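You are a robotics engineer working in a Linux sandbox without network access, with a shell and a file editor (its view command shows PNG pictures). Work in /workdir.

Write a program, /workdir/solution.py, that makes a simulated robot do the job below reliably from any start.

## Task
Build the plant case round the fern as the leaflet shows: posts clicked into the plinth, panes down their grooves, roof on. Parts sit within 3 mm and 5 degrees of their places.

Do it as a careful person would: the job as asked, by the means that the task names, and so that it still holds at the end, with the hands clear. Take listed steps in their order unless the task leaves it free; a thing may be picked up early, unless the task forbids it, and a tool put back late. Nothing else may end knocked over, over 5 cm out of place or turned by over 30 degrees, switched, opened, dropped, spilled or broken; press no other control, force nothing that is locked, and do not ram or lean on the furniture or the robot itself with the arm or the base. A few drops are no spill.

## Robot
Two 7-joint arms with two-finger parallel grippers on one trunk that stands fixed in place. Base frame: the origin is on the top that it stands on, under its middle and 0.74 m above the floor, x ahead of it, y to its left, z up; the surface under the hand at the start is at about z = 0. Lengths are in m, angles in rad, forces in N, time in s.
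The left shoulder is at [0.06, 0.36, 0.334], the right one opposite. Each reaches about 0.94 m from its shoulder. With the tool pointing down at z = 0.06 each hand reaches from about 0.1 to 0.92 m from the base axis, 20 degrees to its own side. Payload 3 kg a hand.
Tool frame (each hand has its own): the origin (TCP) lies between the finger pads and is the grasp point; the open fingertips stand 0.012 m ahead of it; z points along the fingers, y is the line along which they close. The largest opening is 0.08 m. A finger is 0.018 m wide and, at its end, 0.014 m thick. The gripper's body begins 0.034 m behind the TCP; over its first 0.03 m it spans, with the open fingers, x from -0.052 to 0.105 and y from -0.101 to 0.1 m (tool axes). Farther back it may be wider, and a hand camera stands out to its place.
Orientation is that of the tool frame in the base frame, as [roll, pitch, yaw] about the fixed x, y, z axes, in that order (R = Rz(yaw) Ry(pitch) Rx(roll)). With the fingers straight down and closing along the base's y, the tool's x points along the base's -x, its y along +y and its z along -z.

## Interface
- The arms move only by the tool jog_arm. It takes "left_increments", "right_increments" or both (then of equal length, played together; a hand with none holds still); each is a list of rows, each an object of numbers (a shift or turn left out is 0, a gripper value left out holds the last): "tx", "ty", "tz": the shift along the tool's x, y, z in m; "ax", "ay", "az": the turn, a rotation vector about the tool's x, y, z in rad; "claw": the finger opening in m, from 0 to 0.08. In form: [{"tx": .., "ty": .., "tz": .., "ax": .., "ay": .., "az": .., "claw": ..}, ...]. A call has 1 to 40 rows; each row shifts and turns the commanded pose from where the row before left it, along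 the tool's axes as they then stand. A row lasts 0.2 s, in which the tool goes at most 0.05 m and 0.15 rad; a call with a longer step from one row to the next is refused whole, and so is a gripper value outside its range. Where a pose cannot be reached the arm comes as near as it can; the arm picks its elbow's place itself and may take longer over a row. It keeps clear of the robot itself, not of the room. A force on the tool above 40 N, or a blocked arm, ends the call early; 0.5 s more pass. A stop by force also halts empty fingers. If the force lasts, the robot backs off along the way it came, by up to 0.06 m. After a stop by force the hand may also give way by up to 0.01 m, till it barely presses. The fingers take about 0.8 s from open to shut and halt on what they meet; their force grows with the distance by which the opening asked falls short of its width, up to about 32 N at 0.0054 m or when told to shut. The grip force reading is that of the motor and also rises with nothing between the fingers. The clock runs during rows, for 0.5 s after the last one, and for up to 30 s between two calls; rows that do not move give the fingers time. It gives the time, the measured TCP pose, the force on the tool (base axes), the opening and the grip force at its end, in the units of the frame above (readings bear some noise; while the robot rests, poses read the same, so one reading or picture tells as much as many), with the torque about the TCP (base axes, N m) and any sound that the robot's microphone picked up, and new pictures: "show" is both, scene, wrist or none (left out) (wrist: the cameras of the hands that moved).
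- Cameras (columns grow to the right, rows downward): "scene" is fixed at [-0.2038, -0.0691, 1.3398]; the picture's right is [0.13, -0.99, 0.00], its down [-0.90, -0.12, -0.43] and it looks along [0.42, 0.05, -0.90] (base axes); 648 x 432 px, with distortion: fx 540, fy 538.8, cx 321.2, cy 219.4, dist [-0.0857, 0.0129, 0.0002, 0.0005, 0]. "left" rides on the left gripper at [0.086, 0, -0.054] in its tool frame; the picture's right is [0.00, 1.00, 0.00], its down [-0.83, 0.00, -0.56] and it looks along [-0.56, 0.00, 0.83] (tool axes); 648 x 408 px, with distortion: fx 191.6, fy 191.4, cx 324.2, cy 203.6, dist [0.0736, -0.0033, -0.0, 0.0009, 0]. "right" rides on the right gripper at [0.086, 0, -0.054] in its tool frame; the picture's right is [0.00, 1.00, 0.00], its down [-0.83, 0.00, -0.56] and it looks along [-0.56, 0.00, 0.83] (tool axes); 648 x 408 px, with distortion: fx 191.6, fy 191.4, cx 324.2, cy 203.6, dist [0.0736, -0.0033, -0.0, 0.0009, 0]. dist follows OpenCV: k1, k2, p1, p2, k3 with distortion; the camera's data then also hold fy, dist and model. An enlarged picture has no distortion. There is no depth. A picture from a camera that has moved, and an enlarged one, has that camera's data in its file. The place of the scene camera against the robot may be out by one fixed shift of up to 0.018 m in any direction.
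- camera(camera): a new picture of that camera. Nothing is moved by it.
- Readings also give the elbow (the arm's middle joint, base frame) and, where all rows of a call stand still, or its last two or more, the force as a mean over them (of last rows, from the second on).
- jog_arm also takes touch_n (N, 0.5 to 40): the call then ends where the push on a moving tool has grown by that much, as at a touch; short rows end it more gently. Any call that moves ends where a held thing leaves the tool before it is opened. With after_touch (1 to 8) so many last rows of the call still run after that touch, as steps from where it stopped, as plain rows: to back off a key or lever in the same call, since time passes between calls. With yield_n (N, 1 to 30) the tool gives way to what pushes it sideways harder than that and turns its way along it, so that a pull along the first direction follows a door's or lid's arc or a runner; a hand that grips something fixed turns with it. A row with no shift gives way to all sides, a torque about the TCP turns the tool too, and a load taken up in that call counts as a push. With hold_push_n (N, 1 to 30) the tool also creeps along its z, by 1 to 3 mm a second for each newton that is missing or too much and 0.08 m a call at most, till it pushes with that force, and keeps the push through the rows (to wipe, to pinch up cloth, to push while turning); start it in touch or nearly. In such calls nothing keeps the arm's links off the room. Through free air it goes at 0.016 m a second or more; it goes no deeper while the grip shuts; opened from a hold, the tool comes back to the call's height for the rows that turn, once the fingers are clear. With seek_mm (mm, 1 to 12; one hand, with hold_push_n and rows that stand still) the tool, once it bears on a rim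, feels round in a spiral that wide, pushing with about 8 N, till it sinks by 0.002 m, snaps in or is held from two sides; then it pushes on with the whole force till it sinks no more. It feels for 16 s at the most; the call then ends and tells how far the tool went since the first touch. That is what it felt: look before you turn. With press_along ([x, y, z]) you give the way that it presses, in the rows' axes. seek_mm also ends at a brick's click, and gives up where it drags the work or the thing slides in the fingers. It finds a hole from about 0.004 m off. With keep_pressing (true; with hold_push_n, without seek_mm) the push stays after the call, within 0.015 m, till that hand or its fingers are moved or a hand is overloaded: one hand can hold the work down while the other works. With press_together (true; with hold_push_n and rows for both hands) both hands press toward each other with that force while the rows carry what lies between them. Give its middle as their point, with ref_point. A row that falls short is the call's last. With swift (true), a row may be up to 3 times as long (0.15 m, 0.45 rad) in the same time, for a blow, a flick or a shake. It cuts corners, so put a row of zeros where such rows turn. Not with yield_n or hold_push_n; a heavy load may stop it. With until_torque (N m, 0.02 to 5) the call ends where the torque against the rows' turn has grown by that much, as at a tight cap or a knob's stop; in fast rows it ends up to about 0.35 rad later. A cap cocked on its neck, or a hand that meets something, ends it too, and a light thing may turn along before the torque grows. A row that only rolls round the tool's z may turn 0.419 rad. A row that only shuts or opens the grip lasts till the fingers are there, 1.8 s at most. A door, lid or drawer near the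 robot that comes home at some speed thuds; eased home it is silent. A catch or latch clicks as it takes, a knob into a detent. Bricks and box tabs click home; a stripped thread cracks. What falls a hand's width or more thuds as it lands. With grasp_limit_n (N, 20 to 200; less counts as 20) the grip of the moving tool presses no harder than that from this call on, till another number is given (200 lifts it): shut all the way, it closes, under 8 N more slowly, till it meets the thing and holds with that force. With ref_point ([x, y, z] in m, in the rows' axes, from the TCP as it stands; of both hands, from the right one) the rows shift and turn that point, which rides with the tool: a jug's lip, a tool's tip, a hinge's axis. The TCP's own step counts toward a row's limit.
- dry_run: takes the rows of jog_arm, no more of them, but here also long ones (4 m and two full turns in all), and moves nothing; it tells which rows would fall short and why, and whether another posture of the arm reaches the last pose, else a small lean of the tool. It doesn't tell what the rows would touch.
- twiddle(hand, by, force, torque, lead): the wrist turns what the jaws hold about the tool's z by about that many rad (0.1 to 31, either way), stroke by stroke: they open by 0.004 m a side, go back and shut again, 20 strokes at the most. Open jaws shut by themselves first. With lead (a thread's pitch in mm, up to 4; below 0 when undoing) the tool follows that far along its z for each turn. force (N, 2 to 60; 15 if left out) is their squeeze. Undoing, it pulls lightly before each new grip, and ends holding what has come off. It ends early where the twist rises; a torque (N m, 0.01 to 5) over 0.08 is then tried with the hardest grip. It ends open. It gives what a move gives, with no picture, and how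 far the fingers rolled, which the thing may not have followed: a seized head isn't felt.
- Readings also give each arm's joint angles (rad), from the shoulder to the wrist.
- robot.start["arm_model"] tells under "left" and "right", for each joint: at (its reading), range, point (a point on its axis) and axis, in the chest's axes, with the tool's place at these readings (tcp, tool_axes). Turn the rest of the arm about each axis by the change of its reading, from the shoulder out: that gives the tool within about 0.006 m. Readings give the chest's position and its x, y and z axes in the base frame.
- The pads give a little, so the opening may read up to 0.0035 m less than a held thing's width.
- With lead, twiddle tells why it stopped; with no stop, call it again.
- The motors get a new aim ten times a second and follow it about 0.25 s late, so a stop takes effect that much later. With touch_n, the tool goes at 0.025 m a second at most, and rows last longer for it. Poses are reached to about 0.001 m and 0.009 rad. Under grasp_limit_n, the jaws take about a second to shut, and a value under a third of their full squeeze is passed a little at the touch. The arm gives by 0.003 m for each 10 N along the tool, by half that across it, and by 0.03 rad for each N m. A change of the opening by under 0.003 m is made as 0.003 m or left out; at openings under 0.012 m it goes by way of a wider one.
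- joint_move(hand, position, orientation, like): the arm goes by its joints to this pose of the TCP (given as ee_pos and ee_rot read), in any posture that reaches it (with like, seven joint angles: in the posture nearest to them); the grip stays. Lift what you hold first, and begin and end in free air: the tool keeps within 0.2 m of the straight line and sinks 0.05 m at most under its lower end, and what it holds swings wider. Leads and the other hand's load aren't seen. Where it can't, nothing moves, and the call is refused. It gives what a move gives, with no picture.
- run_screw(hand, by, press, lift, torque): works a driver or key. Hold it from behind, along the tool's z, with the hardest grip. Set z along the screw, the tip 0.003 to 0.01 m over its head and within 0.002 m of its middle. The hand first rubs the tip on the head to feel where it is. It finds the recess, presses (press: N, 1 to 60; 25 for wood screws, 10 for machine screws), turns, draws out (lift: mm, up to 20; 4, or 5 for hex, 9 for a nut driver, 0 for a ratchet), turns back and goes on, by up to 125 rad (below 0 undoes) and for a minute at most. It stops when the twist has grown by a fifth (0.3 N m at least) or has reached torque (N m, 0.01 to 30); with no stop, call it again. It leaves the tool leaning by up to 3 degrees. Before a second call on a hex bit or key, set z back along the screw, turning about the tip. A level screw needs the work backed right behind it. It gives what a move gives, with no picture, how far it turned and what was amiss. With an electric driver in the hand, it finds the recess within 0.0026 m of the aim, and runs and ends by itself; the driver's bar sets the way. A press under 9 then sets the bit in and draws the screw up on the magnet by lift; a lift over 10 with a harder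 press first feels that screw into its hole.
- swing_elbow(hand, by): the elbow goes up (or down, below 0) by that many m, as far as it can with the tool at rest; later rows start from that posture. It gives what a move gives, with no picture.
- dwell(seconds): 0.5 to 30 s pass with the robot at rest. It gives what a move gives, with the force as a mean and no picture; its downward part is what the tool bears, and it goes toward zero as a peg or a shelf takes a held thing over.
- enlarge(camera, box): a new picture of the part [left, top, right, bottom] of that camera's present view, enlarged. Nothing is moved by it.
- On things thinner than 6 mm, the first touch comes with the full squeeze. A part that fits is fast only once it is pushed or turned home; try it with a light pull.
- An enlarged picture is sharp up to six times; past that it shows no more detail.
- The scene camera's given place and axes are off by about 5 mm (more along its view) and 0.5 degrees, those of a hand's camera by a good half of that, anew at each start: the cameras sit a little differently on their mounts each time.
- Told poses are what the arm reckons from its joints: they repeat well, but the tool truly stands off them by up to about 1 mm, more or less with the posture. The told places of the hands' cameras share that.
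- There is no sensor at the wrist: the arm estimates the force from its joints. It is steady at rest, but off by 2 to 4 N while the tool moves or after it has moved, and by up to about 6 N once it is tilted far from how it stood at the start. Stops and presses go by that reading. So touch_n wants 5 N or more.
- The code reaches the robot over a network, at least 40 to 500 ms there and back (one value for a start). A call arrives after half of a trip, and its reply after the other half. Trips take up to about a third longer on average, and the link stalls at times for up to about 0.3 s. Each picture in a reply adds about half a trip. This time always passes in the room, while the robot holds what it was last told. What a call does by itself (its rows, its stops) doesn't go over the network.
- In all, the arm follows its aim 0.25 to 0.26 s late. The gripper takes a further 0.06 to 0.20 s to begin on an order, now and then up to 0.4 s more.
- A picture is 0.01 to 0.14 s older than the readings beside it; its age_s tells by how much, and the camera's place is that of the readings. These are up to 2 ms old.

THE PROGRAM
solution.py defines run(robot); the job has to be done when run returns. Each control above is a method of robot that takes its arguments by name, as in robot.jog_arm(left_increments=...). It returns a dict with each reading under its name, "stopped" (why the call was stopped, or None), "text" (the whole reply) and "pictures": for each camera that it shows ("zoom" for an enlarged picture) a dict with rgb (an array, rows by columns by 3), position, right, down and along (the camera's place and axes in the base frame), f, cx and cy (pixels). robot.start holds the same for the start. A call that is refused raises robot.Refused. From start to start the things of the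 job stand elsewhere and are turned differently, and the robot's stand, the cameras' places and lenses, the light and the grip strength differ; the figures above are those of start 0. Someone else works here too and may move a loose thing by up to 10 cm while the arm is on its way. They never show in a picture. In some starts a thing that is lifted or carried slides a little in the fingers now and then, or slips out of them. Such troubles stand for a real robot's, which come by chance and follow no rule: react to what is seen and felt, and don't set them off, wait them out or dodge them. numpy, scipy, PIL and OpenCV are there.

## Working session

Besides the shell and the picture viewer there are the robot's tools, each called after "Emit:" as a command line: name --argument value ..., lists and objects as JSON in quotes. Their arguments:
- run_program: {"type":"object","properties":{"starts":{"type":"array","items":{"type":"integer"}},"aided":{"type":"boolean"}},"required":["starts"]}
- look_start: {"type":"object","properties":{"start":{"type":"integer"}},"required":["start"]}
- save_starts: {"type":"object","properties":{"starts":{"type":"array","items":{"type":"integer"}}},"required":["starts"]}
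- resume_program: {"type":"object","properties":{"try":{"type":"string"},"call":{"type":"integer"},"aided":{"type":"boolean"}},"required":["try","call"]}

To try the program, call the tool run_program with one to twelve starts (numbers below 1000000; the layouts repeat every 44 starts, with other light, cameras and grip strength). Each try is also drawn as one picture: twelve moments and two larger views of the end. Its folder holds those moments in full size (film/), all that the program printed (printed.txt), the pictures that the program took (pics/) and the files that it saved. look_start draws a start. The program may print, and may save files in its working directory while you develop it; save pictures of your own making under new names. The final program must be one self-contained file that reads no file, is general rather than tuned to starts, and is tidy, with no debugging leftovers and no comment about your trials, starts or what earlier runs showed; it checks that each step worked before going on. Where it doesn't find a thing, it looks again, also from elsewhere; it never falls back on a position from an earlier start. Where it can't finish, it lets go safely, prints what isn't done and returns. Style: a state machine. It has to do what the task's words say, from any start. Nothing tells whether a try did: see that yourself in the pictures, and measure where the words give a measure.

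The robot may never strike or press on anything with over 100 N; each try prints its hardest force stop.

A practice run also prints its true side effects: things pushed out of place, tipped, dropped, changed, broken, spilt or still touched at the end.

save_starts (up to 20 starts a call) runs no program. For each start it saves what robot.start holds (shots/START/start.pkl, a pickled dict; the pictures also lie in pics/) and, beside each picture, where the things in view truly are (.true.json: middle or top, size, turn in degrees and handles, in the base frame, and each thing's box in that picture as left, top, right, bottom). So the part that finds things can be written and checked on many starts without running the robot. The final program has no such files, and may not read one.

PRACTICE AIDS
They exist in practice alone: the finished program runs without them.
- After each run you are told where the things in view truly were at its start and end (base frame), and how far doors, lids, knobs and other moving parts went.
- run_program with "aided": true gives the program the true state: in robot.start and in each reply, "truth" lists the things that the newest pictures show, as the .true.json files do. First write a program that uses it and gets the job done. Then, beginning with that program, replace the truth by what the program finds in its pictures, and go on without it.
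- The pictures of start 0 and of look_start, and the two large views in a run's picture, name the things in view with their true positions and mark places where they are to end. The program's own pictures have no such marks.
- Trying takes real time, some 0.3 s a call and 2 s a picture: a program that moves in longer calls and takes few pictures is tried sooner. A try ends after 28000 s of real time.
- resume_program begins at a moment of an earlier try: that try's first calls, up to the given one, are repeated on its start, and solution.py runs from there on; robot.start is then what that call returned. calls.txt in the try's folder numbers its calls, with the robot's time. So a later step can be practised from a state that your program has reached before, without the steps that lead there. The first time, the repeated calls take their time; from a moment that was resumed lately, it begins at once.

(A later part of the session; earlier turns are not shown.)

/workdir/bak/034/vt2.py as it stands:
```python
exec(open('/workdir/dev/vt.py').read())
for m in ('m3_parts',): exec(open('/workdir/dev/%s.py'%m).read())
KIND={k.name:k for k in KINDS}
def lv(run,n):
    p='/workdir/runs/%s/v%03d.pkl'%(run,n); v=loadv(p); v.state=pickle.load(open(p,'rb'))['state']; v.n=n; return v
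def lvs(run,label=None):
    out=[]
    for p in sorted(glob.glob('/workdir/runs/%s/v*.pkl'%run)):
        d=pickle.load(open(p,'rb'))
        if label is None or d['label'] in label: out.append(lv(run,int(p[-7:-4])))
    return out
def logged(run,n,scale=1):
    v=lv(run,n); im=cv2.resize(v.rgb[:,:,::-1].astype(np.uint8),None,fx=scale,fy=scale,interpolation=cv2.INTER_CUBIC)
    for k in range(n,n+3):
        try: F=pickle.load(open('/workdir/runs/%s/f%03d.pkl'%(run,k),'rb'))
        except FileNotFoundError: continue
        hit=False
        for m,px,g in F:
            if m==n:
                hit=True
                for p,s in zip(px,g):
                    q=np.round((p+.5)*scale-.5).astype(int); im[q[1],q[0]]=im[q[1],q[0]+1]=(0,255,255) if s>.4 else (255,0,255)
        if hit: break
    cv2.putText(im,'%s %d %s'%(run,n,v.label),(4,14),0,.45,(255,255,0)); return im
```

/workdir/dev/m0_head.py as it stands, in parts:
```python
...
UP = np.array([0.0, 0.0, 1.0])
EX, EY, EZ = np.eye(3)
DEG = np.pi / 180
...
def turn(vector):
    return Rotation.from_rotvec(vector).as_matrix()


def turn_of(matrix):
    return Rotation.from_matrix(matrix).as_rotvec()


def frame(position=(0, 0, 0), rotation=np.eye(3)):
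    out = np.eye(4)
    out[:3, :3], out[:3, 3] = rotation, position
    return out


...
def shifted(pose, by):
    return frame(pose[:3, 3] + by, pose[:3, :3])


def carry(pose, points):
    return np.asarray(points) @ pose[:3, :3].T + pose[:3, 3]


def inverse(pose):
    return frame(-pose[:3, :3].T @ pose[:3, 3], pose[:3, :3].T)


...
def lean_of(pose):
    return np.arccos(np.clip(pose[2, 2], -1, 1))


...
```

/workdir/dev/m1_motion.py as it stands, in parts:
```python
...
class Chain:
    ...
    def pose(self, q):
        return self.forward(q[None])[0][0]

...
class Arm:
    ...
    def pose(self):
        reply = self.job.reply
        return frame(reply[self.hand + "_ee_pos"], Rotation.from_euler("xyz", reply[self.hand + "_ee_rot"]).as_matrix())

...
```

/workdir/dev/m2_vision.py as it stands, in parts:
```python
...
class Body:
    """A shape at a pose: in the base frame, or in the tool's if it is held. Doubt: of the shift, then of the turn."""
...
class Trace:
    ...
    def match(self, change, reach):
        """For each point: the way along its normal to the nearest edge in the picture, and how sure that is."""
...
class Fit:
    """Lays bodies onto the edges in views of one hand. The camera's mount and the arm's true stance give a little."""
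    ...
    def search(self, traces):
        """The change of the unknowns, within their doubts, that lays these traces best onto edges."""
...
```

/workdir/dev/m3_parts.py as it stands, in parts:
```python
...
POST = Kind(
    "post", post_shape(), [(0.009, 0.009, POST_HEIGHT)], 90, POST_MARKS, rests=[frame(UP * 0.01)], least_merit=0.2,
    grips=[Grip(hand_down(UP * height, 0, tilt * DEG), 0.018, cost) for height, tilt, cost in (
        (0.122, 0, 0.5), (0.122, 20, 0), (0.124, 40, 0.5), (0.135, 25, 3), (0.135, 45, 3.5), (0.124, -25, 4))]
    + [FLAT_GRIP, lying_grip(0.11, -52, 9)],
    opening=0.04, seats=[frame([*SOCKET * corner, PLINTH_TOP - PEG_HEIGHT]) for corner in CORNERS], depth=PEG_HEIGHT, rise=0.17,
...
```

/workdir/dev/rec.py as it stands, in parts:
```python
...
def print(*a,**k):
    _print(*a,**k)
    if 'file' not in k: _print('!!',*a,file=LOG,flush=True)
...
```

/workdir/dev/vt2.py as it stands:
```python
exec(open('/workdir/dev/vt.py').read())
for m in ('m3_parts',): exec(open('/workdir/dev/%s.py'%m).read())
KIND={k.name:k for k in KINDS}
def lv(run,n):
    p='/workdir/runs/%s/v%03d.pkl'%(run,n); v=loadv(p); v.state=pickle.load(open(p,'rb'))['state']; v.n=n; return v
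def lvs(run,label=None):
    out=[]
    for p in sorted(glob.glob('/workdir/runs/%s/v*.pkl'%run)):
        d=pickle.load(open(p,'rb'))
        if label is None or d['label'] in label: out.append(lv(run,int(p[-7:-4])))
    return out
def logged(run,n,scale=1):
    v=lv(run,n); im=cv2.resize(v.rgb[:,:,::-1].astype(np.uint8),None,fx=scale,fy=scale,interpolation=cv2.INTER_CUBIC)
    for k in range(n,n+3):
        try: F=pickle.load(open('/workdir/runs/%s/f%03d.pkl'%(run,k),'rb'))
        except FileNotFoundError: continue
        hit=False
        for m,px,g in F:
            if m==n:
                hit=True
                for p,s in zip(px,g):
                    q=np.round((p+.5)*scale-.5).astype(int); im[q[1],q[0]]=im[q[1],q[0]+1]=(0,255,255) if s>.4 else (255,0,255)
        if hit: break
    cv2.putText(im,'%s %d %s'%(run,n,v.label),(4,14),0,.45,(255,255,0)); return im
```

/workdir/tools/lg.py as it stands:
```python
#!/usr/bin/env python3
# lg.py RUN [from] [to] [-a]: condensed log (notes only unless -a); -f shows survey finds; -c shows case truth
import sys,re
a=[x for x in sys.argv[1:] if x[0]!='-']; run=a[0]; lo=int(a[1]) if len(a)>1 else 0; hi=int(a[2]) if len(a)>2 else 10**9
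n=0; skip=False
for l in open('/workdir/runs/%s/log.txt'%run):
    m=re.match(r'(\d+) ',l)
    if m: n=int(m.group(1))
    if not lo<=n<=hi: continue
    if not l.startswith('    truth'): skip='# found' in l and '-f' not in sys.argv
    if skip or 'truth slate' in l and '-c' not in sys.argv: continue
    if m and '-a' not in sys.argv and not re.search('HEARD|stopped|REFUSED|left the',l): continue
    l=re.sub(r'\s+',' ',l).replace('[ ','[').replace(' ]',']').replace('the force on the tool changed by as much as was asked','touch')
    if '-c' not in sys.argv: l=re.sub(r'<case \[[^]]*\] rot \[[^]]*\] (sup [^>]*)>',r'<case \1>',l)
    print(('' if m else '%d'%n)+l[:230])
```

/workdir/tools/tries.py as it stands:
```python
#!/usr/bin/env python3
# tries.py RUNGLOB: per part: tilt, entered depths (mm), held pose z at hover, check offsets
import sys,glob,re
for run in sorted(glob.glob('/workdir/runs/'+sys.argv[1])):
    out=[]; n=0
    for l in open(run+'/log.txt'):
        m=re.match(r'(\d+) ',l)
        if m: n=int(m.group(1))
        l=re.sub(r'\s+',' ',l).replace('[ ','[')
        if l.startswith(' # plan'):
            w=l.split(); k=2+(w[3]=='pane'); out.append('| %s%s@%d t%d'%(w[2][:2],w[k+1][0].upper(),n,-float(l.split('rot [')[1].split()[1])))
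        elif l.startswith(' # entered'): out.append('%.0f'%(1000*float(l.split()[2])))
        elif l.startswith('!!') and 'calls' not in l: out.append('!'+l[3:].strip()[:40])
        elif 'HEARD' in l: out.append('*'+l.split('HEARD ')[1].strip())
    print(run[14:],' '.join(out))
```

```bash
cd /workdir && python3 tools/lg.py 037_start134 31 140 | grep -E "!!|check|lowered|plan|sight|truth potted" | cut -c1-200 | head -50
```

```text
31 # plan fern left 2.8036 [0. 0. 42.] rot [180. -65. 180.] 
37 # sight <fern [246.2 -193. 26.7] rot [-0.37 -89.82 -75.7] sup 0.72/0> 
37 truth potted button fern [0.234, -0.143, 0.027] yaw 14.0 tilt 90 mine-true [0. -1. -0.1] yaw -75.7 tilt 89.8 
44 truth potted button fern [0.355, -0.043, 0.148] yaw 122.0 tilt 0 mine-true [0.5 0. -0.3] yaw -46.3 tilt 0.2 
47 truth potted button fern [0.354, -0.042, 0.087] yaw 122.0 tilt 0 mine-true [0.1 -0.9 -0.4] yaw -46.3 tilt 0.2 
52 truth potted button fern [0.353, -0.042, 0.086] yaw 122.0 tilt 0 mine-true [0.9 -0.4 -0.5] yaw -46.3 tilt 0.2 
53 # lowered -0.0010 
57 # check <case sup 0.66/46> <fern [354.2 -44.5 21.9] rot [-1.29 -2.27 -46.3] sup 0.69/52> [1.1 -1.6 -0.3] rot [-1.25 -2.24 -0.] 
57 truth potted button fern [0.354, -0.043, 0.073] yaw 122.0 tilt 0 mine-true [-0.3 0.7 -0.6] yaw -46.3 tilt 2.6 
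57!! the fern does not sit well 
57 # plan fern right 2.0825 [0. 0. 42.] rot [180. -65. 180.] 
67 # sight <fern [356.2 -43.3 21.3] rot [-0.35 -0.48 -46.31] sup 0.72/52> 
67 truth potted button fern [0.354, -0.043, 0.073] yaw 122.0 tilt 0 mine-true [2.1 0.2 -1.2] yaw -46.3 tilt 0.6 
76 truth potted button fern [0.354, -0.041, 0.149] yaw 123.0 tilt 1 mine-true [0.7 -1.4 -1.7] yaw -46.0 tilt 0.1 
79 truth potted button fern [0.356, -0.042, 0.087] yaw 123.0 tilt 1 mine-true [0.6 -0.8 -0.8] yaw -45.9 tilt 0.1 
82 truth potted button fern [0.356, -0.042, 0.084] yaw 123.0 tilt 1 mine-true [1.2 -1.5 -0.2] yaw -46.0 tilt 0.1 
88 truth potted button fern [0.356, -0.042, 0.087] yaw 123.0 tilt 1 mine-true [0.9 -1.2 -1.2] yaw -46.0 tilt 0.1 
90 truth potted button fern [0.356, -0.042, 0.084] yaw 123.0 tilt 1 mine-true [0.9 -1.1 -0.5] yaw -46.0 tilt 0.1 
96 truth potted button fern [0.356, -0.042, 0.087] yaw 123.0 tilt 0 mine-true [1.4 -1.2 -1.] yaw -46.0 tilt 0.1 
99 truth potted button fern [0.355, -0.042, 0.084] yaw 123.0 tilt 0 mine-true [1.4 -0.5 -0.4] yaw -46.0 tilt 0.1 
107 # check <case sup 0.65/70> <fern [357.3 -43. 21.2] rot [-0.33 -0.75 -45.9] sup 0.66/67> [0.1 0.3 -0.] rot [-0.38 -0.67 -0.] 
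107 truth potted button fern [0.355, -0.042, 0.073] yaw 122.0 tilt 0 mine-true [2. -0.4 -1.3] yaw -45.9 tilt 0.8 
107!! the fern does not sit well 
107 # plan fern right 2.5997 [0. 0. 42.] rot [180. -61. 180.] 
113 # sight <fern [357. -42.5 21.4] rot [-0.08 -0.17 -45.9] sup 0.71/67> 
113 truth potted button fern [0.355, -0.042, 0.073] yaw 122.0 tilt 0 mine-true [2. -0.4 -1.1] yaw -45.9 tilt 0.2 
122 truth potted button fern [0.356, -0.042, 0.148] yaw 122.0 tilt 0 mine-true [0.8 -1. -1.2] yaw -46.0 tilt 0.4 
125 truth potted button fern [0.356, -0.041, 0.086] yaw 122.0 tilt 0 mine-true [0.8 -1.3 -0.7] yaw -46.0 tilt 0.3 
130 truth potted button fern [0.356, -0.041, 0.084] yaw 122.0 tilt 0 mine-true [0.7 -1.1 -0.6] yaw -46.0 tilt 0.3 
131 # lowered -0.0000 
138 # check <case sup 0.67/71> <fern [357.8 -42.2 21.4] rot [0.09 0.03 -46.05] sup 0.68/66> [-0.3 1. 0.] rot [0.04 0.12 0.] 
138 truth potted button fern [0.356, -0.042, 0.073] yaw 122.0 tilt 0 mine-true [1.7 -0.3 -1.1] yaw -46.0 tilt 0.1 
138 # plan post left 0.7919 [0. 0. 122.] rot [180. -20. 180.] 
```

```bash
cd /workdir && cat > dev/t_swing.py <<'EOF'
exec(open('/workdir/dev/vt2.py').read())
import sys,re
SW=[0,-5,5,-10,10,-16,16]
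def one(run,n,taken):
    v=lv(run,n); play=np.multiply(POST.play,[.001]*3+[DEG]*3); out=[]
    for s in SW:
        b=Body(POST.shape,frame(rotation=turn(EY*s*DEG))@taken,play,held=True); Fit([v],[b]).run()
        out.append((b.support,turn_of((b.pose@inverse(taken))[:3,:3])[1]/DEG))
    return out
for run in sorted(glob.glob('/workdir/runs/'+sys.argv[1])):
    L=open(run+'/log.txt').read().split('\n'); run=run[14:]
    for i,l in enumerate(L):
        m=re.match(r'(\d+) carry_over (enlarge|camera)',l)
        if m and 'post held' in L[i+1]:
            n=int(m.group(1)); taken=lv(run,n).state['part'][1]; o=one(run,n,taken); k=int(np.argmax([s for s,_ in o]))
            t=[x for x in L[i+2:i+4] if 'truth' in x and 'plinth' not in x]
            print(run[9:],n,'pitch %.0f'%(Rotation.from_matrix(taken[:3,:3]).as_euler('xyz',degrees=True)[1]),'nom %.2f@%.1f'%o[0],'best %.2f@%.1f'%o[k] if o[k][0]>o[0][0]+.02 else '',t and re.search(r'tilt \d+ mine-true \[.*?\]',t[0]).group(0))
EOF
(python3 dev/t_swing.py '037_start1[3-4]*' > /tmp/a.txt &  python3 dev/t_swing.py '037_start1[5-7]*' > /tmp/b.txt; wait); cat /tmp/a.txt /tmp/b.txt | sed 's/  */ /g'
```

```text
133 173 pitch 0 nom 0.48@0.2 tilt 0 mine-true [-0.1 -1. -1. ]
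133 196 pitch 20 nom 0.57@0.3 tilt 0 mine-true [-0.5 -0.6 -0.2]
133 224 pitch 40 nom 0.50@0.2 tilt 0 mine-true [-0.5 -0.6 -0.2]
133 251 pitch 40 nom 0.51@0.1 best 0.54@-0.7 tilt 0 mine-true [-0.2 -0.7 -0.1]
134 151 pitch 20 nom 0.39@-0.4 tilt 0 mine-true [-0.4 -0.3 -1.5]
134 179 pitch 20 nom 0.43@-0.8 tilt 1 mine-true [ 0.9 1. -1.3]
134 204 pitch 20 nom 0.41@0.3 tilt 0 mine-true [ 0.1 -0.1 -0.4]
134 244 pitch 40 nom 0.50@0.2 tilt 0 mine-true [ 0.5 1.2 -0. ]
136 71 pitch 40 nom 0.55@-0.2 tilt 0 mine-true [-0.8 0. 1.1]
136 99 pitch 40 nom 0.50@0.6 tilt 1 mine-true [0.7 0.3 0.3]
136 124 pitch 40 nom 0.40@0.3 tilt 1 mine-true [-0.5 0.5 0.4]
136 151 pitch 20 nom 0.44@0.2 tilt 1 mine-true [-0.6 0.7 -0.8]
138 102 pitch 20 nom 0.47@0.1 tilt 0 mine-true [-0.5 -0.3 -0.1]
138 127 pitch 0 nom 0.49@-0.5 tilt 1 mine-true [-0.8 0.1 -0.3]
138 152 pitch 20 nom 0.35@0.2 tilt 0 mine-true [-2.8 -1.1 -0.5]
138 180 pitch 40 nom 0.57@0.8 tilt 1 mine-true [ 0.4 1.2 -0.4]
139 98 pitch 20 nom 0.40@0.1 tilt 0 mine-true [-0.6 -0.2 1. ]
139 137 pitch 20 nom 0.33@0.5 tilt 0 mine-true [-0.6 -0.4 0.1]
139 159 pitch 20 nom 0.45@0.5 tilt 1 mine-true [ 0.7 1.9 -1.1]
139 187 pitch 40 nom 0.47@0.0 tilt 0 mine-true [0.2 0.3 0.2]
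146 85 pitch 0 nom 0.47@0.6 tilt 1 mine-true [0.2 0.5 0.2]
146 108 pitch 40 nom 0.42@-0.8 tilt 0 mine-true [-1.3 -0.4 1.2]
146 133 pitch 40 nom 0.53@0.6 tilt 0 mine-true [-0.3 0.6 0.7]
146 157 pitch 40 nom 0.44@0.3 best 0.47@-0.9 tilt 0 mine-true [0.4 0.3 1.1]
148 76 pitch 20 nom 0.42@0.1 tilt 0 mine-true [ 0.7 0.9 -0.5]
148 99 pitch 40 nom 0.47@-0.0 tilt 0 mine-true [-1. 0.1 0.9]
148 126 pitch 20 nom 0.42@-0.6 tilt 0 mine-true [-1.4 0.5 -0.6]
148 150 pitch 40 nom 0.51@0.4 tilt 0 mine-true [-1.6 -0.2 0.2]
156 78 pitch 0 nom 0.59@0.1 tilt 1 mine-true [-0.8 0.9 -0.7]
156 104 pitch 20 nom 0.44@-1.1 tilt 1 mine-true [-1.5 -0.6 -0.8]
156 128 pitch 40 nom 0.32@4.8 tilt 0 mine-true [-0.2 -0.9 0.7]
156 229 pitch 44 nom 0.24@-1.4 best 0.29@12.2 tilt 2 mine-true [8.7 0.2 0.4]
165 84 pitch 20 nom 0.49@0.3 tilt 0 mine-true [-0.1 -0.1 -0.1]
165 110 pitch 20 nom 0.53@0.5 tilt 0 mine-true [-1.7 -0.5 -1. ]
165 134 pitch 20 nom 0.45@0.4 tilt 0 mine-true [-1.7 -0.1 0.3]
165 160 pitch 40 nom 0.39@2.4 tilt 1 mine-true [ 2.9 -0.9 -0. ]
173 103 pitch 20 nom 0.44@-0.2 tilt 0 mine-true [-0.8 -0.7 0.5]
173 130 pitch 20 nom 0.52@0.0 tilt 0 mine-true [0.8 0.2 0.4]
173 154 pitch 20 nom 0.40@0.4 tilt 0 mine-true [-0.1 -0.6 -1.1]
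173 179 pitch 40 nom 0.53@0.1 tilt 0 mine-true [ 0.2 -0.4 0.2]
174 99 pitch 0 nom 0.50@-0.5 tilt 1 mine-true [-0.5 0.3 -0.7]
174 121 pitch 0 nom 0.55@0.2 tilt 1 mine-true [ 0.3 -0.2 -1.5]
174 149 pitch 40 nom 0.52@0.4 tilt 0 mine-true [-0.5 -0.8 0.9]
174 172 pitch 40 nom 0.45@0.4 best 0.47@-1.1 tilt 0 mine-true [-0.5 -0.7 0.3]
175 92 pitch 20 nom 0.44@-0.2 tilt 0 mine-true [-0.5 0.1 0.1]
175 116 pitch 40 nom 0.50@0.4 tilt 0 mine-true [-0.7 0.7 -1.4]
175 144 pitch 40 nom 0.52@-0.5 tilt 0 mine-true [-0.3 0.9 -0.8]
175 168 pitch 40 nom 0.53@-0.1 tilt 0 mine-true [-0.8 -0.3 -0.6]
```

```bash
cd /workdir && python3 tools/lg.py 037_start134 79 104 -a | grep -vE "truth|enlarge" | cut -c1-170 | head -24; python3 tools/tries.py '037*' | head -30
```

```text
79 # both <case sup 0.69/27> <fern held [-38.1 0. 17.7] rot [180. 65. -180.] sup 0.12/13> 
80 enter jog right t 176.7 [0.3565, -0.0429, 0.0777] [3.138, -1.136, 2.342] F [0.7, 0.0, -2.5] o 0.0538 {'touch_n': 12, 'e': '-0.5 0.4 -0.0'} 
81 enter jog right t 177.8 [0.3566, -0.043, 0.0753] [3.138, -1.136, 2.342] F [1.0, -0.1, -2.6] o 0.0538 {'touch_n': 10, 'e': '-0.4 0.4 0.3'} 
82 enter jog right t 178.9 [0.3572, -0.0435, 0.0753] [3.138, -1.136, 2.342] F [0.8, 0.1, -2.6] o 0.0538 {'e': '-0.2 0.3 0.3'} 
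82 # hover <fern held [-38.1 0. 17.7] rot [180. 65. -180.] sup 0.12/13> [0.2188 -0.1224 0.2639] 
83 enter jog right t 181.0 [0.357, -0.0433, 0.0683] [3.14, -1.135, 2.342] F [1.0, -0.6, -3.3] o 0.0538 {'touch_n': 6, 'e': '-0.4 0.5 7.5'} stopped in row 6 (right hand): 
83 # entered 0.0027 
84 back_out jog right t 183.6 [0.3574, -0.0435, 0.0766] [3.138, -1.135, 2.342] F [0.6, -0.6, -2.7] o 0.0538 {'touch_n': 6, 'e': '0.0 0.3 0.3'} 
85 back_out jog right t 186.3 [0.3568, -0.0433, 0.0809] [3.14, -1.135, 2.342] F [0.6, -0.3, -2.5] o 0.0538 {'touch_n': 6, 'e': '-0.6 0.5 0.6'} 
86 line_up jog right t 187.5 [0.3569, -0.0431, 0.0817] [3.14, -1.135, 2.342] F [0.7, -0.4, -2.3] o 0.0538 {'touch_n': 12, 'e': '-0.1 0.2 0.8'} 
87 line_up jog right t 188.8 [0.3569, -0.0432, 0.0773] [3.138, -1.136, 2.342] F [0.7, 0.0, -1.9] o 0.0538 {'touch_n': 10, 'e': '-0.1 0.1 0.3'} 
88 # both <case sup 0.68/27> <fern held [-38.1 0. 17.7] rot [180. 65. -180.] sup 0.11/13> 
89 enter jog right t 190.8 [0.3568, -0.0432, 0.0773] [3.138, -1.136, 2.342] F [0.7, 0.2, -2.1] o 0.0538 {'touch_n': 12, 'e': '-0.2 -0.0 -0.0'} 
90 enter jog right t 191.9 [0.3569, -0.0431, 0.075] [3.138, -1.136, 2.342] F [1.1, 0.1, -2.1] o 0.0538 {'touch_n': 10, 'e': '-0.1 0.2 0.1'} 
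90 # hover <fern held [-38.1 0. 17.7] rot [180. 65. -180.] sup 0.11/13> [-0.1368 0.208 0.0872] 
91 enter jog right t 194.1 [0.3568, -0.0433, 0.0683] [3.138, -1.135, 2.342] F [0.7, 0.1, -2.9] o 0.0538 {'touch_n': 6, 'e': '-0.2 0.0 7.5'} stopped in row 6 (right hand):
91 # entered 0.0026 
92 back_out jog right t 196.8 [0.3573, -0.0432, 0.0764] [3.138, -1.135, 2.342] F [1.4, 0.1, -2.9] o 0.0538 {'touch_n': 6, 'e': '0.3 0.1 0.1'} 
93 back_out jog right t 199.4 [0.3573, -0.0435, 0.0804] [3.138, -1.136, 2.342] F [0.6, 0.0, -3.4] o 0.0538 {'touch_n': 6, 'e': '0.3 -0.2 0.1'} 
94 line_up jog right t 200.5 [0.3573, -0.0435, 0.0803] [3.138, -1.136, 2.342] F [0.7, -0.3, -3.2] o 0.0538 {'touch_n': 12, 'e': '0.3 -0.3 -0.1'} 
95 line_up jog right t 201.8 [0.3574, -0.0432, 0.0775] [3.138, -1.136, 2.342] F [0.6, -0.2, -3.3] o 0.0538 {'touch_n': 10, 'e': '0.4 0.1 0.6'} 
96 # both <case sup 0.68/27> <fern held [-38.1 0. 17.7] rot [180. 65. -180.] sup 0.11/13> 
97 enter jog right t 204.0 [0.3573, -0.0433, 0.0775] [3.138, -1.136, 2.342] F [0.6, -0.3, -3.4] o 0.0538 {'touch_n': 12, 'e': '0.7 -0.9 -0.0'} 
98 enter jog right t 205.0 [0.3573, -0.0431, 0.0752] [3.138, -1.136, 2.342] F [0.7, -0.2, -3.2] o 0.0538 {'touch_n': 10, 'e': '0.8 -0.6 0.3'} 
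037_start133 | feL@31 t52 !take: the fern did not come up !push: the left arm has no free way !push: the fern lay too tight for a grip | feL@113 t-80 | feL@125 t65 !the fern is laid aside for a new grip | feL@130 t65 9 | poR@161 t0 11 *snap | poR@186 t20 10 *snap | poL@211 t40 9 *snap | poR@239 t40 10 *snap | loR@266 t0 10 | loR@301 t0 2 2 10 | shL@356 t0 10 | shL@389 t0 11 | roL@418 t0 7 !the case is built
037_start134 | feL@31 t65 9 !the fern does not sit well | feR@57 t65 3 3 2 !the fern does not sit well | feR@107 t61 8 | poL@138 t20 10 *snap | poR@165 t20 10 *snap | poR@194 t20 2 10 *snap | poL@232 t40 10 *snap | loR@256 t0 10 | loR@285 t0 10 | shL@318 t0 10 | shL@351 t0 10 | roR@384 t0 8 !the case is built
037_start136 | feL@31 t0 7 | poR@59 t40 10 *snap | poL@86 t40 10 *snap | poL@114 t40 9 *snap | poR@139 t20 10 *snap | loL@164 t0 10 | loR@200 t0 10 | shL@232 t0 10 | shL@262 t0 10 | roL@292 t0 8 !the case is built
037_start138 | feL@31 t52 | feR@44 t65 !the fern is laid aside for a new grip | feR@50 t65 5 | poL@90 t20 11 *snap | poR@115 t0 10 *snap | poR@143 t20 10 *snap | poL@167 t40 9 *snap | loR@195 t0 10 | loR@227 t0 10 | shL@256 t0 11 | shL@289 t0 11 | roL@322 t0 !take: the roof did not come up | roR@350 t0 8 !the case is built
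037_start139 | feL@31 t80 | feR@41 t65 !the fern is laid aside for a new grip | feR@47 t65 5 | poL@85 t20 2 10 *snap | poR@125 t20 9 *snap | poR@150 t20 10 *snap | poL@174 t40 10 *snap | loR@202 t0 10 | loR@234 t0 10 | shL@263 t0 10 | shL@295 t0 3 10 | roL@337 t0 8 !the case is built
037_start146 | feL@31 t80 | feR@41 t65 !the fern is laid aside for a new grip | feL@47 t65 8 | poR@73 t0 10 *snap | poR@98 t40 10 *snap | poL@120 t40 9 *snap | poL@147 t40 10 *snap | loR@172 t0 10 | loR@202 t0 10 | shL@232 t0 11 | shL@269 t0 9 | roL@303 t0 7 !the case is built
037_start148 | feL@31 t65 8 | poL@65 t20 10 *snap | poL@90 t40 10 *snap | poR@112 t20 10 *snap | poR@141 t40 10 *snap | loR@169 t0 11 | loR@200 t0 1 10 | shL@236 t0 10 | shL@269 t0 10 | roR@300 t0 8 !the case is built
037_start156 | feL@31 t0 !the left arm was stopped on its way | feL@35 t22 !the left arm was stopped on its way | feR@42 t42 7 | poR@69 t0 10 *snap | poR@94 t20 10 *snap | poR@118 t40 0 -0 1 1 2 1 !back_out: the post does not go in 1 1 2 10 *snap | poL@328 t40 !carry_over: the left arm was stopped on  !push: no arm can take the post !push: no arm can take the post
037_start165 | feL@31 t80 | feR@41 t65 !the fern is laid aside for a new grip | feL@47 t65 8 | poL@73 t20 10 *snap | poR@96 t20 10 *snap | poR@125 t20 10 *snap | poL@147 t40 10 *snap | loR@179 t0 10 | loR@211 t0 10 | shL@241 t0 11 | shL@277 t0 10 | roL@304 t0 8 !the case is built
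037_start173 | feL@31 t0 !take: the fern did not come up | feL@62 t0 8 | poL@93 t20 10 *snap | poR@118 t20 9 *snap | poR@145 t20 9 *snap | poL@166 t40 10 *snap | loR@195 t0 10 | loR@231 t0 10 | shL@261 t0 9 | shL@291 t0 10 | roL@317 t0 !carry_over: the left arm was stopped on  | roR@347 t0 8 !the case is built
037_start174 | feR@31 t65 !sight: the fern is not where it was seen | feR@60 t42 !the right arm has no free way 8 | poR@90 t0 10 *snap | poR@112 t0 10 *snap | poL@136 t40 10 *snap | poL@162 t40 9 *snap | loR@184 t0 10 | loR@213 t0 10 | shL@243 t0 10 | shL@275 t0 10 | roR@304 t0 8 !the case is built
037_start175 | feL@31 t52 | feL@42 t65 !the fern is laid aside for a new grip | feL@48 t65 9 | poL@81 t20 11 *snap | poL@107 t40 10 *snap | poR@131 t40 10 *snap | poR@159 t40 10 *snap | loR@184 t0 10 | loR@214 t0 10 | shL@243 t0 10 | shL@277 t0 10 | roR@303 t0 8 !the case is built
```

```bash
cd /workdir && cat tools/ov.py | head -20; python3 tools/ov.py 037_start156 128 131 104 317
```

```text
#!/usr/bin/env python3
# ov.py RUN n n ... (or RUN:n) -> view/m1.png with logged fit overlay
exec(open('/workdir/dev/vt2.py').read())
run=None; ims=[]
for a in sys.argv[1:]:
    if '_' in a: run=a
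    else: ims.append(logged(run,int(a)))
show(ims,2)
```

View /workdir/view/m1.png

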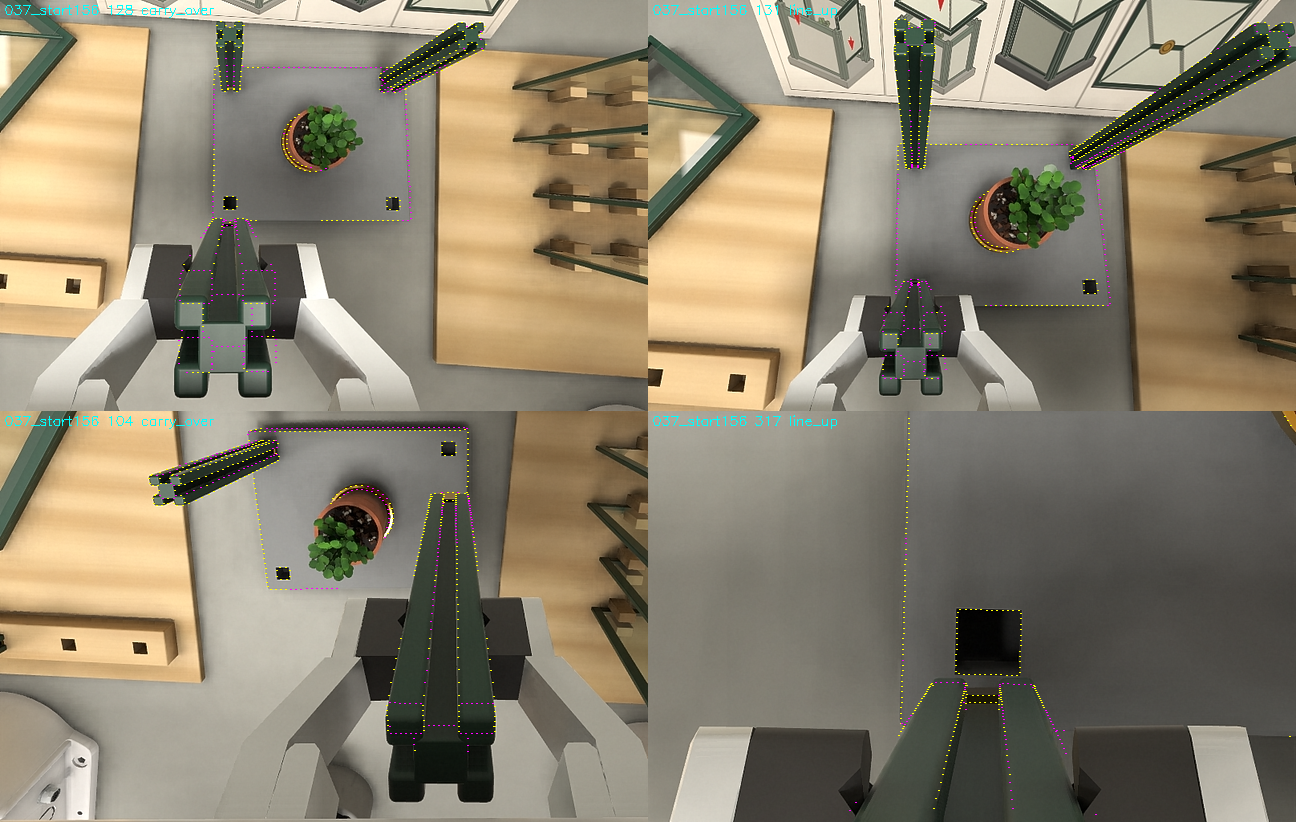

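```bash
cd /workdir && cat > dev/t_swing.py <<'EOF'
exec(open('/workdir/dev/vt2.py').read())
import sys,re
def one(run,n,taken):
    v=lv(run,n); play=np.multiply(POST.play,[.001]*3+[DEG]*3); out=[]
    b=Body(POST.shape,taken,play*.6,held=True); Fit([v],[b]).run(); nom=b.support
    if nom>.42: return nom,None
    for x,z in product((0,-4,4),(0,4,-4)):
        b=Body(POST.shape,shifted(taken,np.array([x,0,z])*.001),play*[5,.6,5,.6,.8,.6],held=True); Fit([v],[b]).run()
        out.append((b.support,b))
    b=max(out,key=lambda o:o[0])[1]; b.doubt=play*.6; Fit([v],[b]).run()
    return nom,b
for run in sorted(glob.glob('/workdir/runs/'+sys.argv[1])):
    L=open(run+'/log.txt').read().split('\n'); run=run[14:]
    for i,l in enumerate(L):
        m=re.match(r'(\d+) carry_over (enlarge|camera)',l)
        if m and 'post held' in L[i+1]:
            n=int(m.group(1)); v=lv(run,n); taken=v.state['part'][1]; nom,b=one(run,n,taken)
            if b is None: continue
            t=[x for x in L[i+2:i+4] if 'truth' in x and 'plinth' not in x]
            c=np.array(eval(re.search(r'\[.*?\]',t[0]).group(0))); e=lambda p:np.round((carry(v.tool@p,UP*.075)-c)*1000,1)
            print(run[:3]+run[9:],n,'pitch %.0f'%(Rotation.from_matrix(taken[:3,:3]).as_euler('xyz',degrees=True)[1]),'nom %.2f'%nom,e(taken),'best %.2f'%b.support,e(b.pose),'tilt %.1f'%(lean_of(v.tool@b.pose)/DEG),'true',re.search(r'tilt \d+',t[0]).group(0))
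EOF
(python3 dev/t_swing.py '037*' > /tmp/a.txt &  python3 dev/t_swing.py '0[23][259]_*' > /tmp/b.txt; wait); cat /tmp/a.txt /tmp/b.txt | sed 's/  */ /g' | awk '{print}' | head -70
```

```text
037134 151 pitch 20 nom 0.39 [-0.8 -0.4 -1.5] best 0.48 [ 0.9 -0.3 -1.3] tilt 0.3 true tilt 0
037134 204 pitch 20 nom 0.40 [-0.1 -0.4 -0.4] best 0.41 [-2. 0.1 1.3] tilt 1.9 true tilt 0
037136 124 pitch 40 nom 0.40 [-0.7 0.2 0.4] best 0.47 [-0.5 0.5 -3.1] tilt 1.5 true tilt 1
037138 152 pitch 20 nom 0.32 [-2.8 -0.1 -0.5] best 0.35 [-4.3 -1.1 -2.7] tilt 1.2 true tilt 0
037139 98 pitch 20 nom 0.40 [-0.6 -0.1 1. ] best 0.40 [-0.5 -0.2 0.8] tilt 0.2 true tilt 0
037139 137 pitch 20 nom 0.31 [-0.7 0.2 0.1] best 0.34 [-0.7 -0.5 3.2] tilt 1.3 true tilt 0
037146 108 pitch 40 nom 0.40 [-0.8 0.2 1.2] best 0.46 [-2.7 0. -3.4] tilt 0.6 true tilt 0
037148 126 pitch 20 nom 0.37 [ 0.1 -0.2 -0.6] best 0.47 [-1.5 2.7 -2.3] tilt 1.0 true tilt 0
037156 128 pitch 40 nom 0.12 [ 1.8 -0.8 0.7] best 0.50 [-2.9 -0.7 -4. ] tilt 0.4 true tilt 0
037156 229 pitch 44 nom 0.24 [ 0.5 -0.2 -0.7] best 0.45 [-2.1 0.3 1.7] tilt 1.7 true tilt 2
037165 160 pitch 40 nom 0.40 [ 1.1 -0.3 -0.1] best 0.44 [-1.5 0.3 -4.1] tilt 0.8 true tilt 1
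037173 103 pitch 20 nom 0.42 [-1. -0.5 0.4] best 0.51 [ 0.6 -1.1 0.2] tilt 0.6 true tilt 0
037173 154 pitch 20 nom 0.40 [-0.4 -0.4 -1.1] best 0.41 [ 0.4 -0.7 -1.2] tilt 0.4 true tilt 0
0250 72 pitch 20 nom 0.28 [-0.2 0.6 24.1] best 0.32 [-2.6 0.9 25.9] tilt 1.1 true tilt 0
0250 643 pitch -49 nom 0.31 [ -2.2 -10.6 -9.4] best 0.36 [ -2.1 -10.2 -11.4] tilt 1.7 true tilt 21
0250 765 pitch -52 nom 0.29 [-2.4 -9.6 -7.7] best 0.34 [ -2.1 -11.5 -11.1] tilt 1.7 true tilt 20
0250 921 pitch -51 nom 0.28 [-2.1 -9.7 -8.1] best 0.33 [ -2.1 -11.4 -11.6] tilt 1.4 true tilt 20
0250 935 pitch -51 nom 0.32 [-1. -6.7 -4. ] best 0.38 [ -1.6 -10.5 -7.1] tilt 0.4 true tilt 17
0250 1073 pitch -52 nom 0.21 [ 4.4 -14.9 -10. ] best 0.21 [ 3.1 -15.2 -9.8] tilt 1.1 true tilt 28
0250 1087 pitch -48 nom 0.26 [ -2. -15.2 -8.7] best 0.35 [ -1.8 -10.5 -16.3] tilt 3.0 true tilt 30
0250 1197 pitch -54 nom 0.29 [-1.7 -9.2 -6. ] best 0.33 [-0.8 -5.4 -1.8] tilt 2.5 true tilt 22
0250 1211 pitch -47 nom 0.26 [ -2.1 -13.6 -4.9] best 0.28 [ -2. -13.2 0.8] tilt 0.1 true tilt 27
0250 1331 pitch -55 nom 0.30 [ -2.7 -11.2 -9.6] best 0.33 [ -3. -15.2 -15.3] tilt 1.5 true tilt 26
02510 67 pitch 20 nom 0.40 [ 0.6 -0.6 0.1] best 0.45 [ 1.5 -1.1 -0.1] tilt 0.6 true tilt 0
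02511 69 pitch 20 nom 0.41 [-0.1 0.3 0.2] best 0.43 [-0.8 -0.4 -0.2] tilt 0.9 true tilt 0
02511 98 pitch 0 nom 0.41 [-0.2 -1. -0.2] best 0.43 [-0.8 -0.7 3.4] tilt 0.9 true tilt 1
02511 121 pitch 40 nom 0.40 [-1.2 -0.2 0.8] best 0.50 [-0. -0.5 -1.8] tilt 0.7 true tilt 0
02511 148 pitch 40 nom 0.38 [-0.4 0. 0.7] best 0.42 [ 0.5 -0.2 -1.6] tilt 1.3 true tilt 1
02514 135 pitch 40 nom 0.39 [ 0.8 -0.6 0. ] best 0.44 [-1.3 -0.1 -3.3] tilt 0.2 true tilt 0
0252 66 pitch 20 nom 0.41 [ 0. -1.1 -1.2] best 0.47 [-0.4 -2.1 -1.3] tilt 0.9 true tilt 0
02524 91 pitch 20 nom 0.32 [-0.5 0.8 -1.1] best 0.38 [-2.3 0.5 -0.8] tilt 0.9 true tilt 1
02524 113 pitch 40 nom 0.35 [1.1 0. 0.1] best 0.41 [-2.2 0.3 -4.4] tilt 0.5 true tilt 1
0254 155 pitch 20 nom 0.41 [ 0.2 0.1 -0.4] best 0.42 [-0.3 0.7 -0.5] tilt 0.6 true tilt 0
0257 143 pitch 20 nom 0.39 [ 1.2 -0.6 -0.4] best 0.47 [0.5 0.6 0.3] tilt 0.0 true tilt 0
0257 167 pitch 20 nom 0.37 [ 0.6 -1.9 -0.6] best 0.57 [0.7 1. 0. ] tilt 0.7 true tilt 0
0259 143 pitch 20 nom 0.29 [-0.5 -0.5 -1. ] best 0.39 [ 0.5 -1.4 -0.6] tilt 0.4 true tilt 0
03212 92 pitch 40 nom 0.31 [0.1 0.2 0.2] best 0.42 [-2.8 -0.1 -2.7] tilt 0.1 true tilt 0
03217 151 pitch 45 nom 0.41 [1.8 1.7 0.7] best 0.51 [ 2.6 0.3 -1.6] tilt 0.3 true tilt 0
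03230 220 pitch 40 nom 0.23 [-1.7 2.2 24.9] best 0.26 [-0.8 1.7 18.3] tilt 0.8 true tilt 0
03234 95 pitch 40 nom 0.38 [ 0.4 -0.6 0. ] best 0.49 [-2.8 -0.1 -2.9] tilt 0.1 true tilt 0
03235 180 pitch 40 nom 0.42 [-1.6 1.2 0.5] best 0.44 [-0.2 0.5 -0.8] tilt 0.2 true tilt 0
03236 94 pitch 20 nom 0.41 [-0.6 1.7 0.3] best 0.49 [-0.1 -1.4 -0.1] tilt 0.2 true tilt 0
03238 95 pitch 20 nom 0.32 [-1.1 -0.5 27.3] best 0.41 [-1. 3.1 30.4] tilt 1.9 true tilt 1
03239 73 pitch 0 nom 0.38 [ 0.1 -0.9 -0.4] best 0.47 [-1.2 1.9 -0.7] tilt 0.8 true tilt 1
03239 146 pitch 40 nom 0.33 [ 1.7 0.4 -1.8] best 0.45 [-0.3 -0.6 -1.1] tilt 0.1 true tilt 0
```

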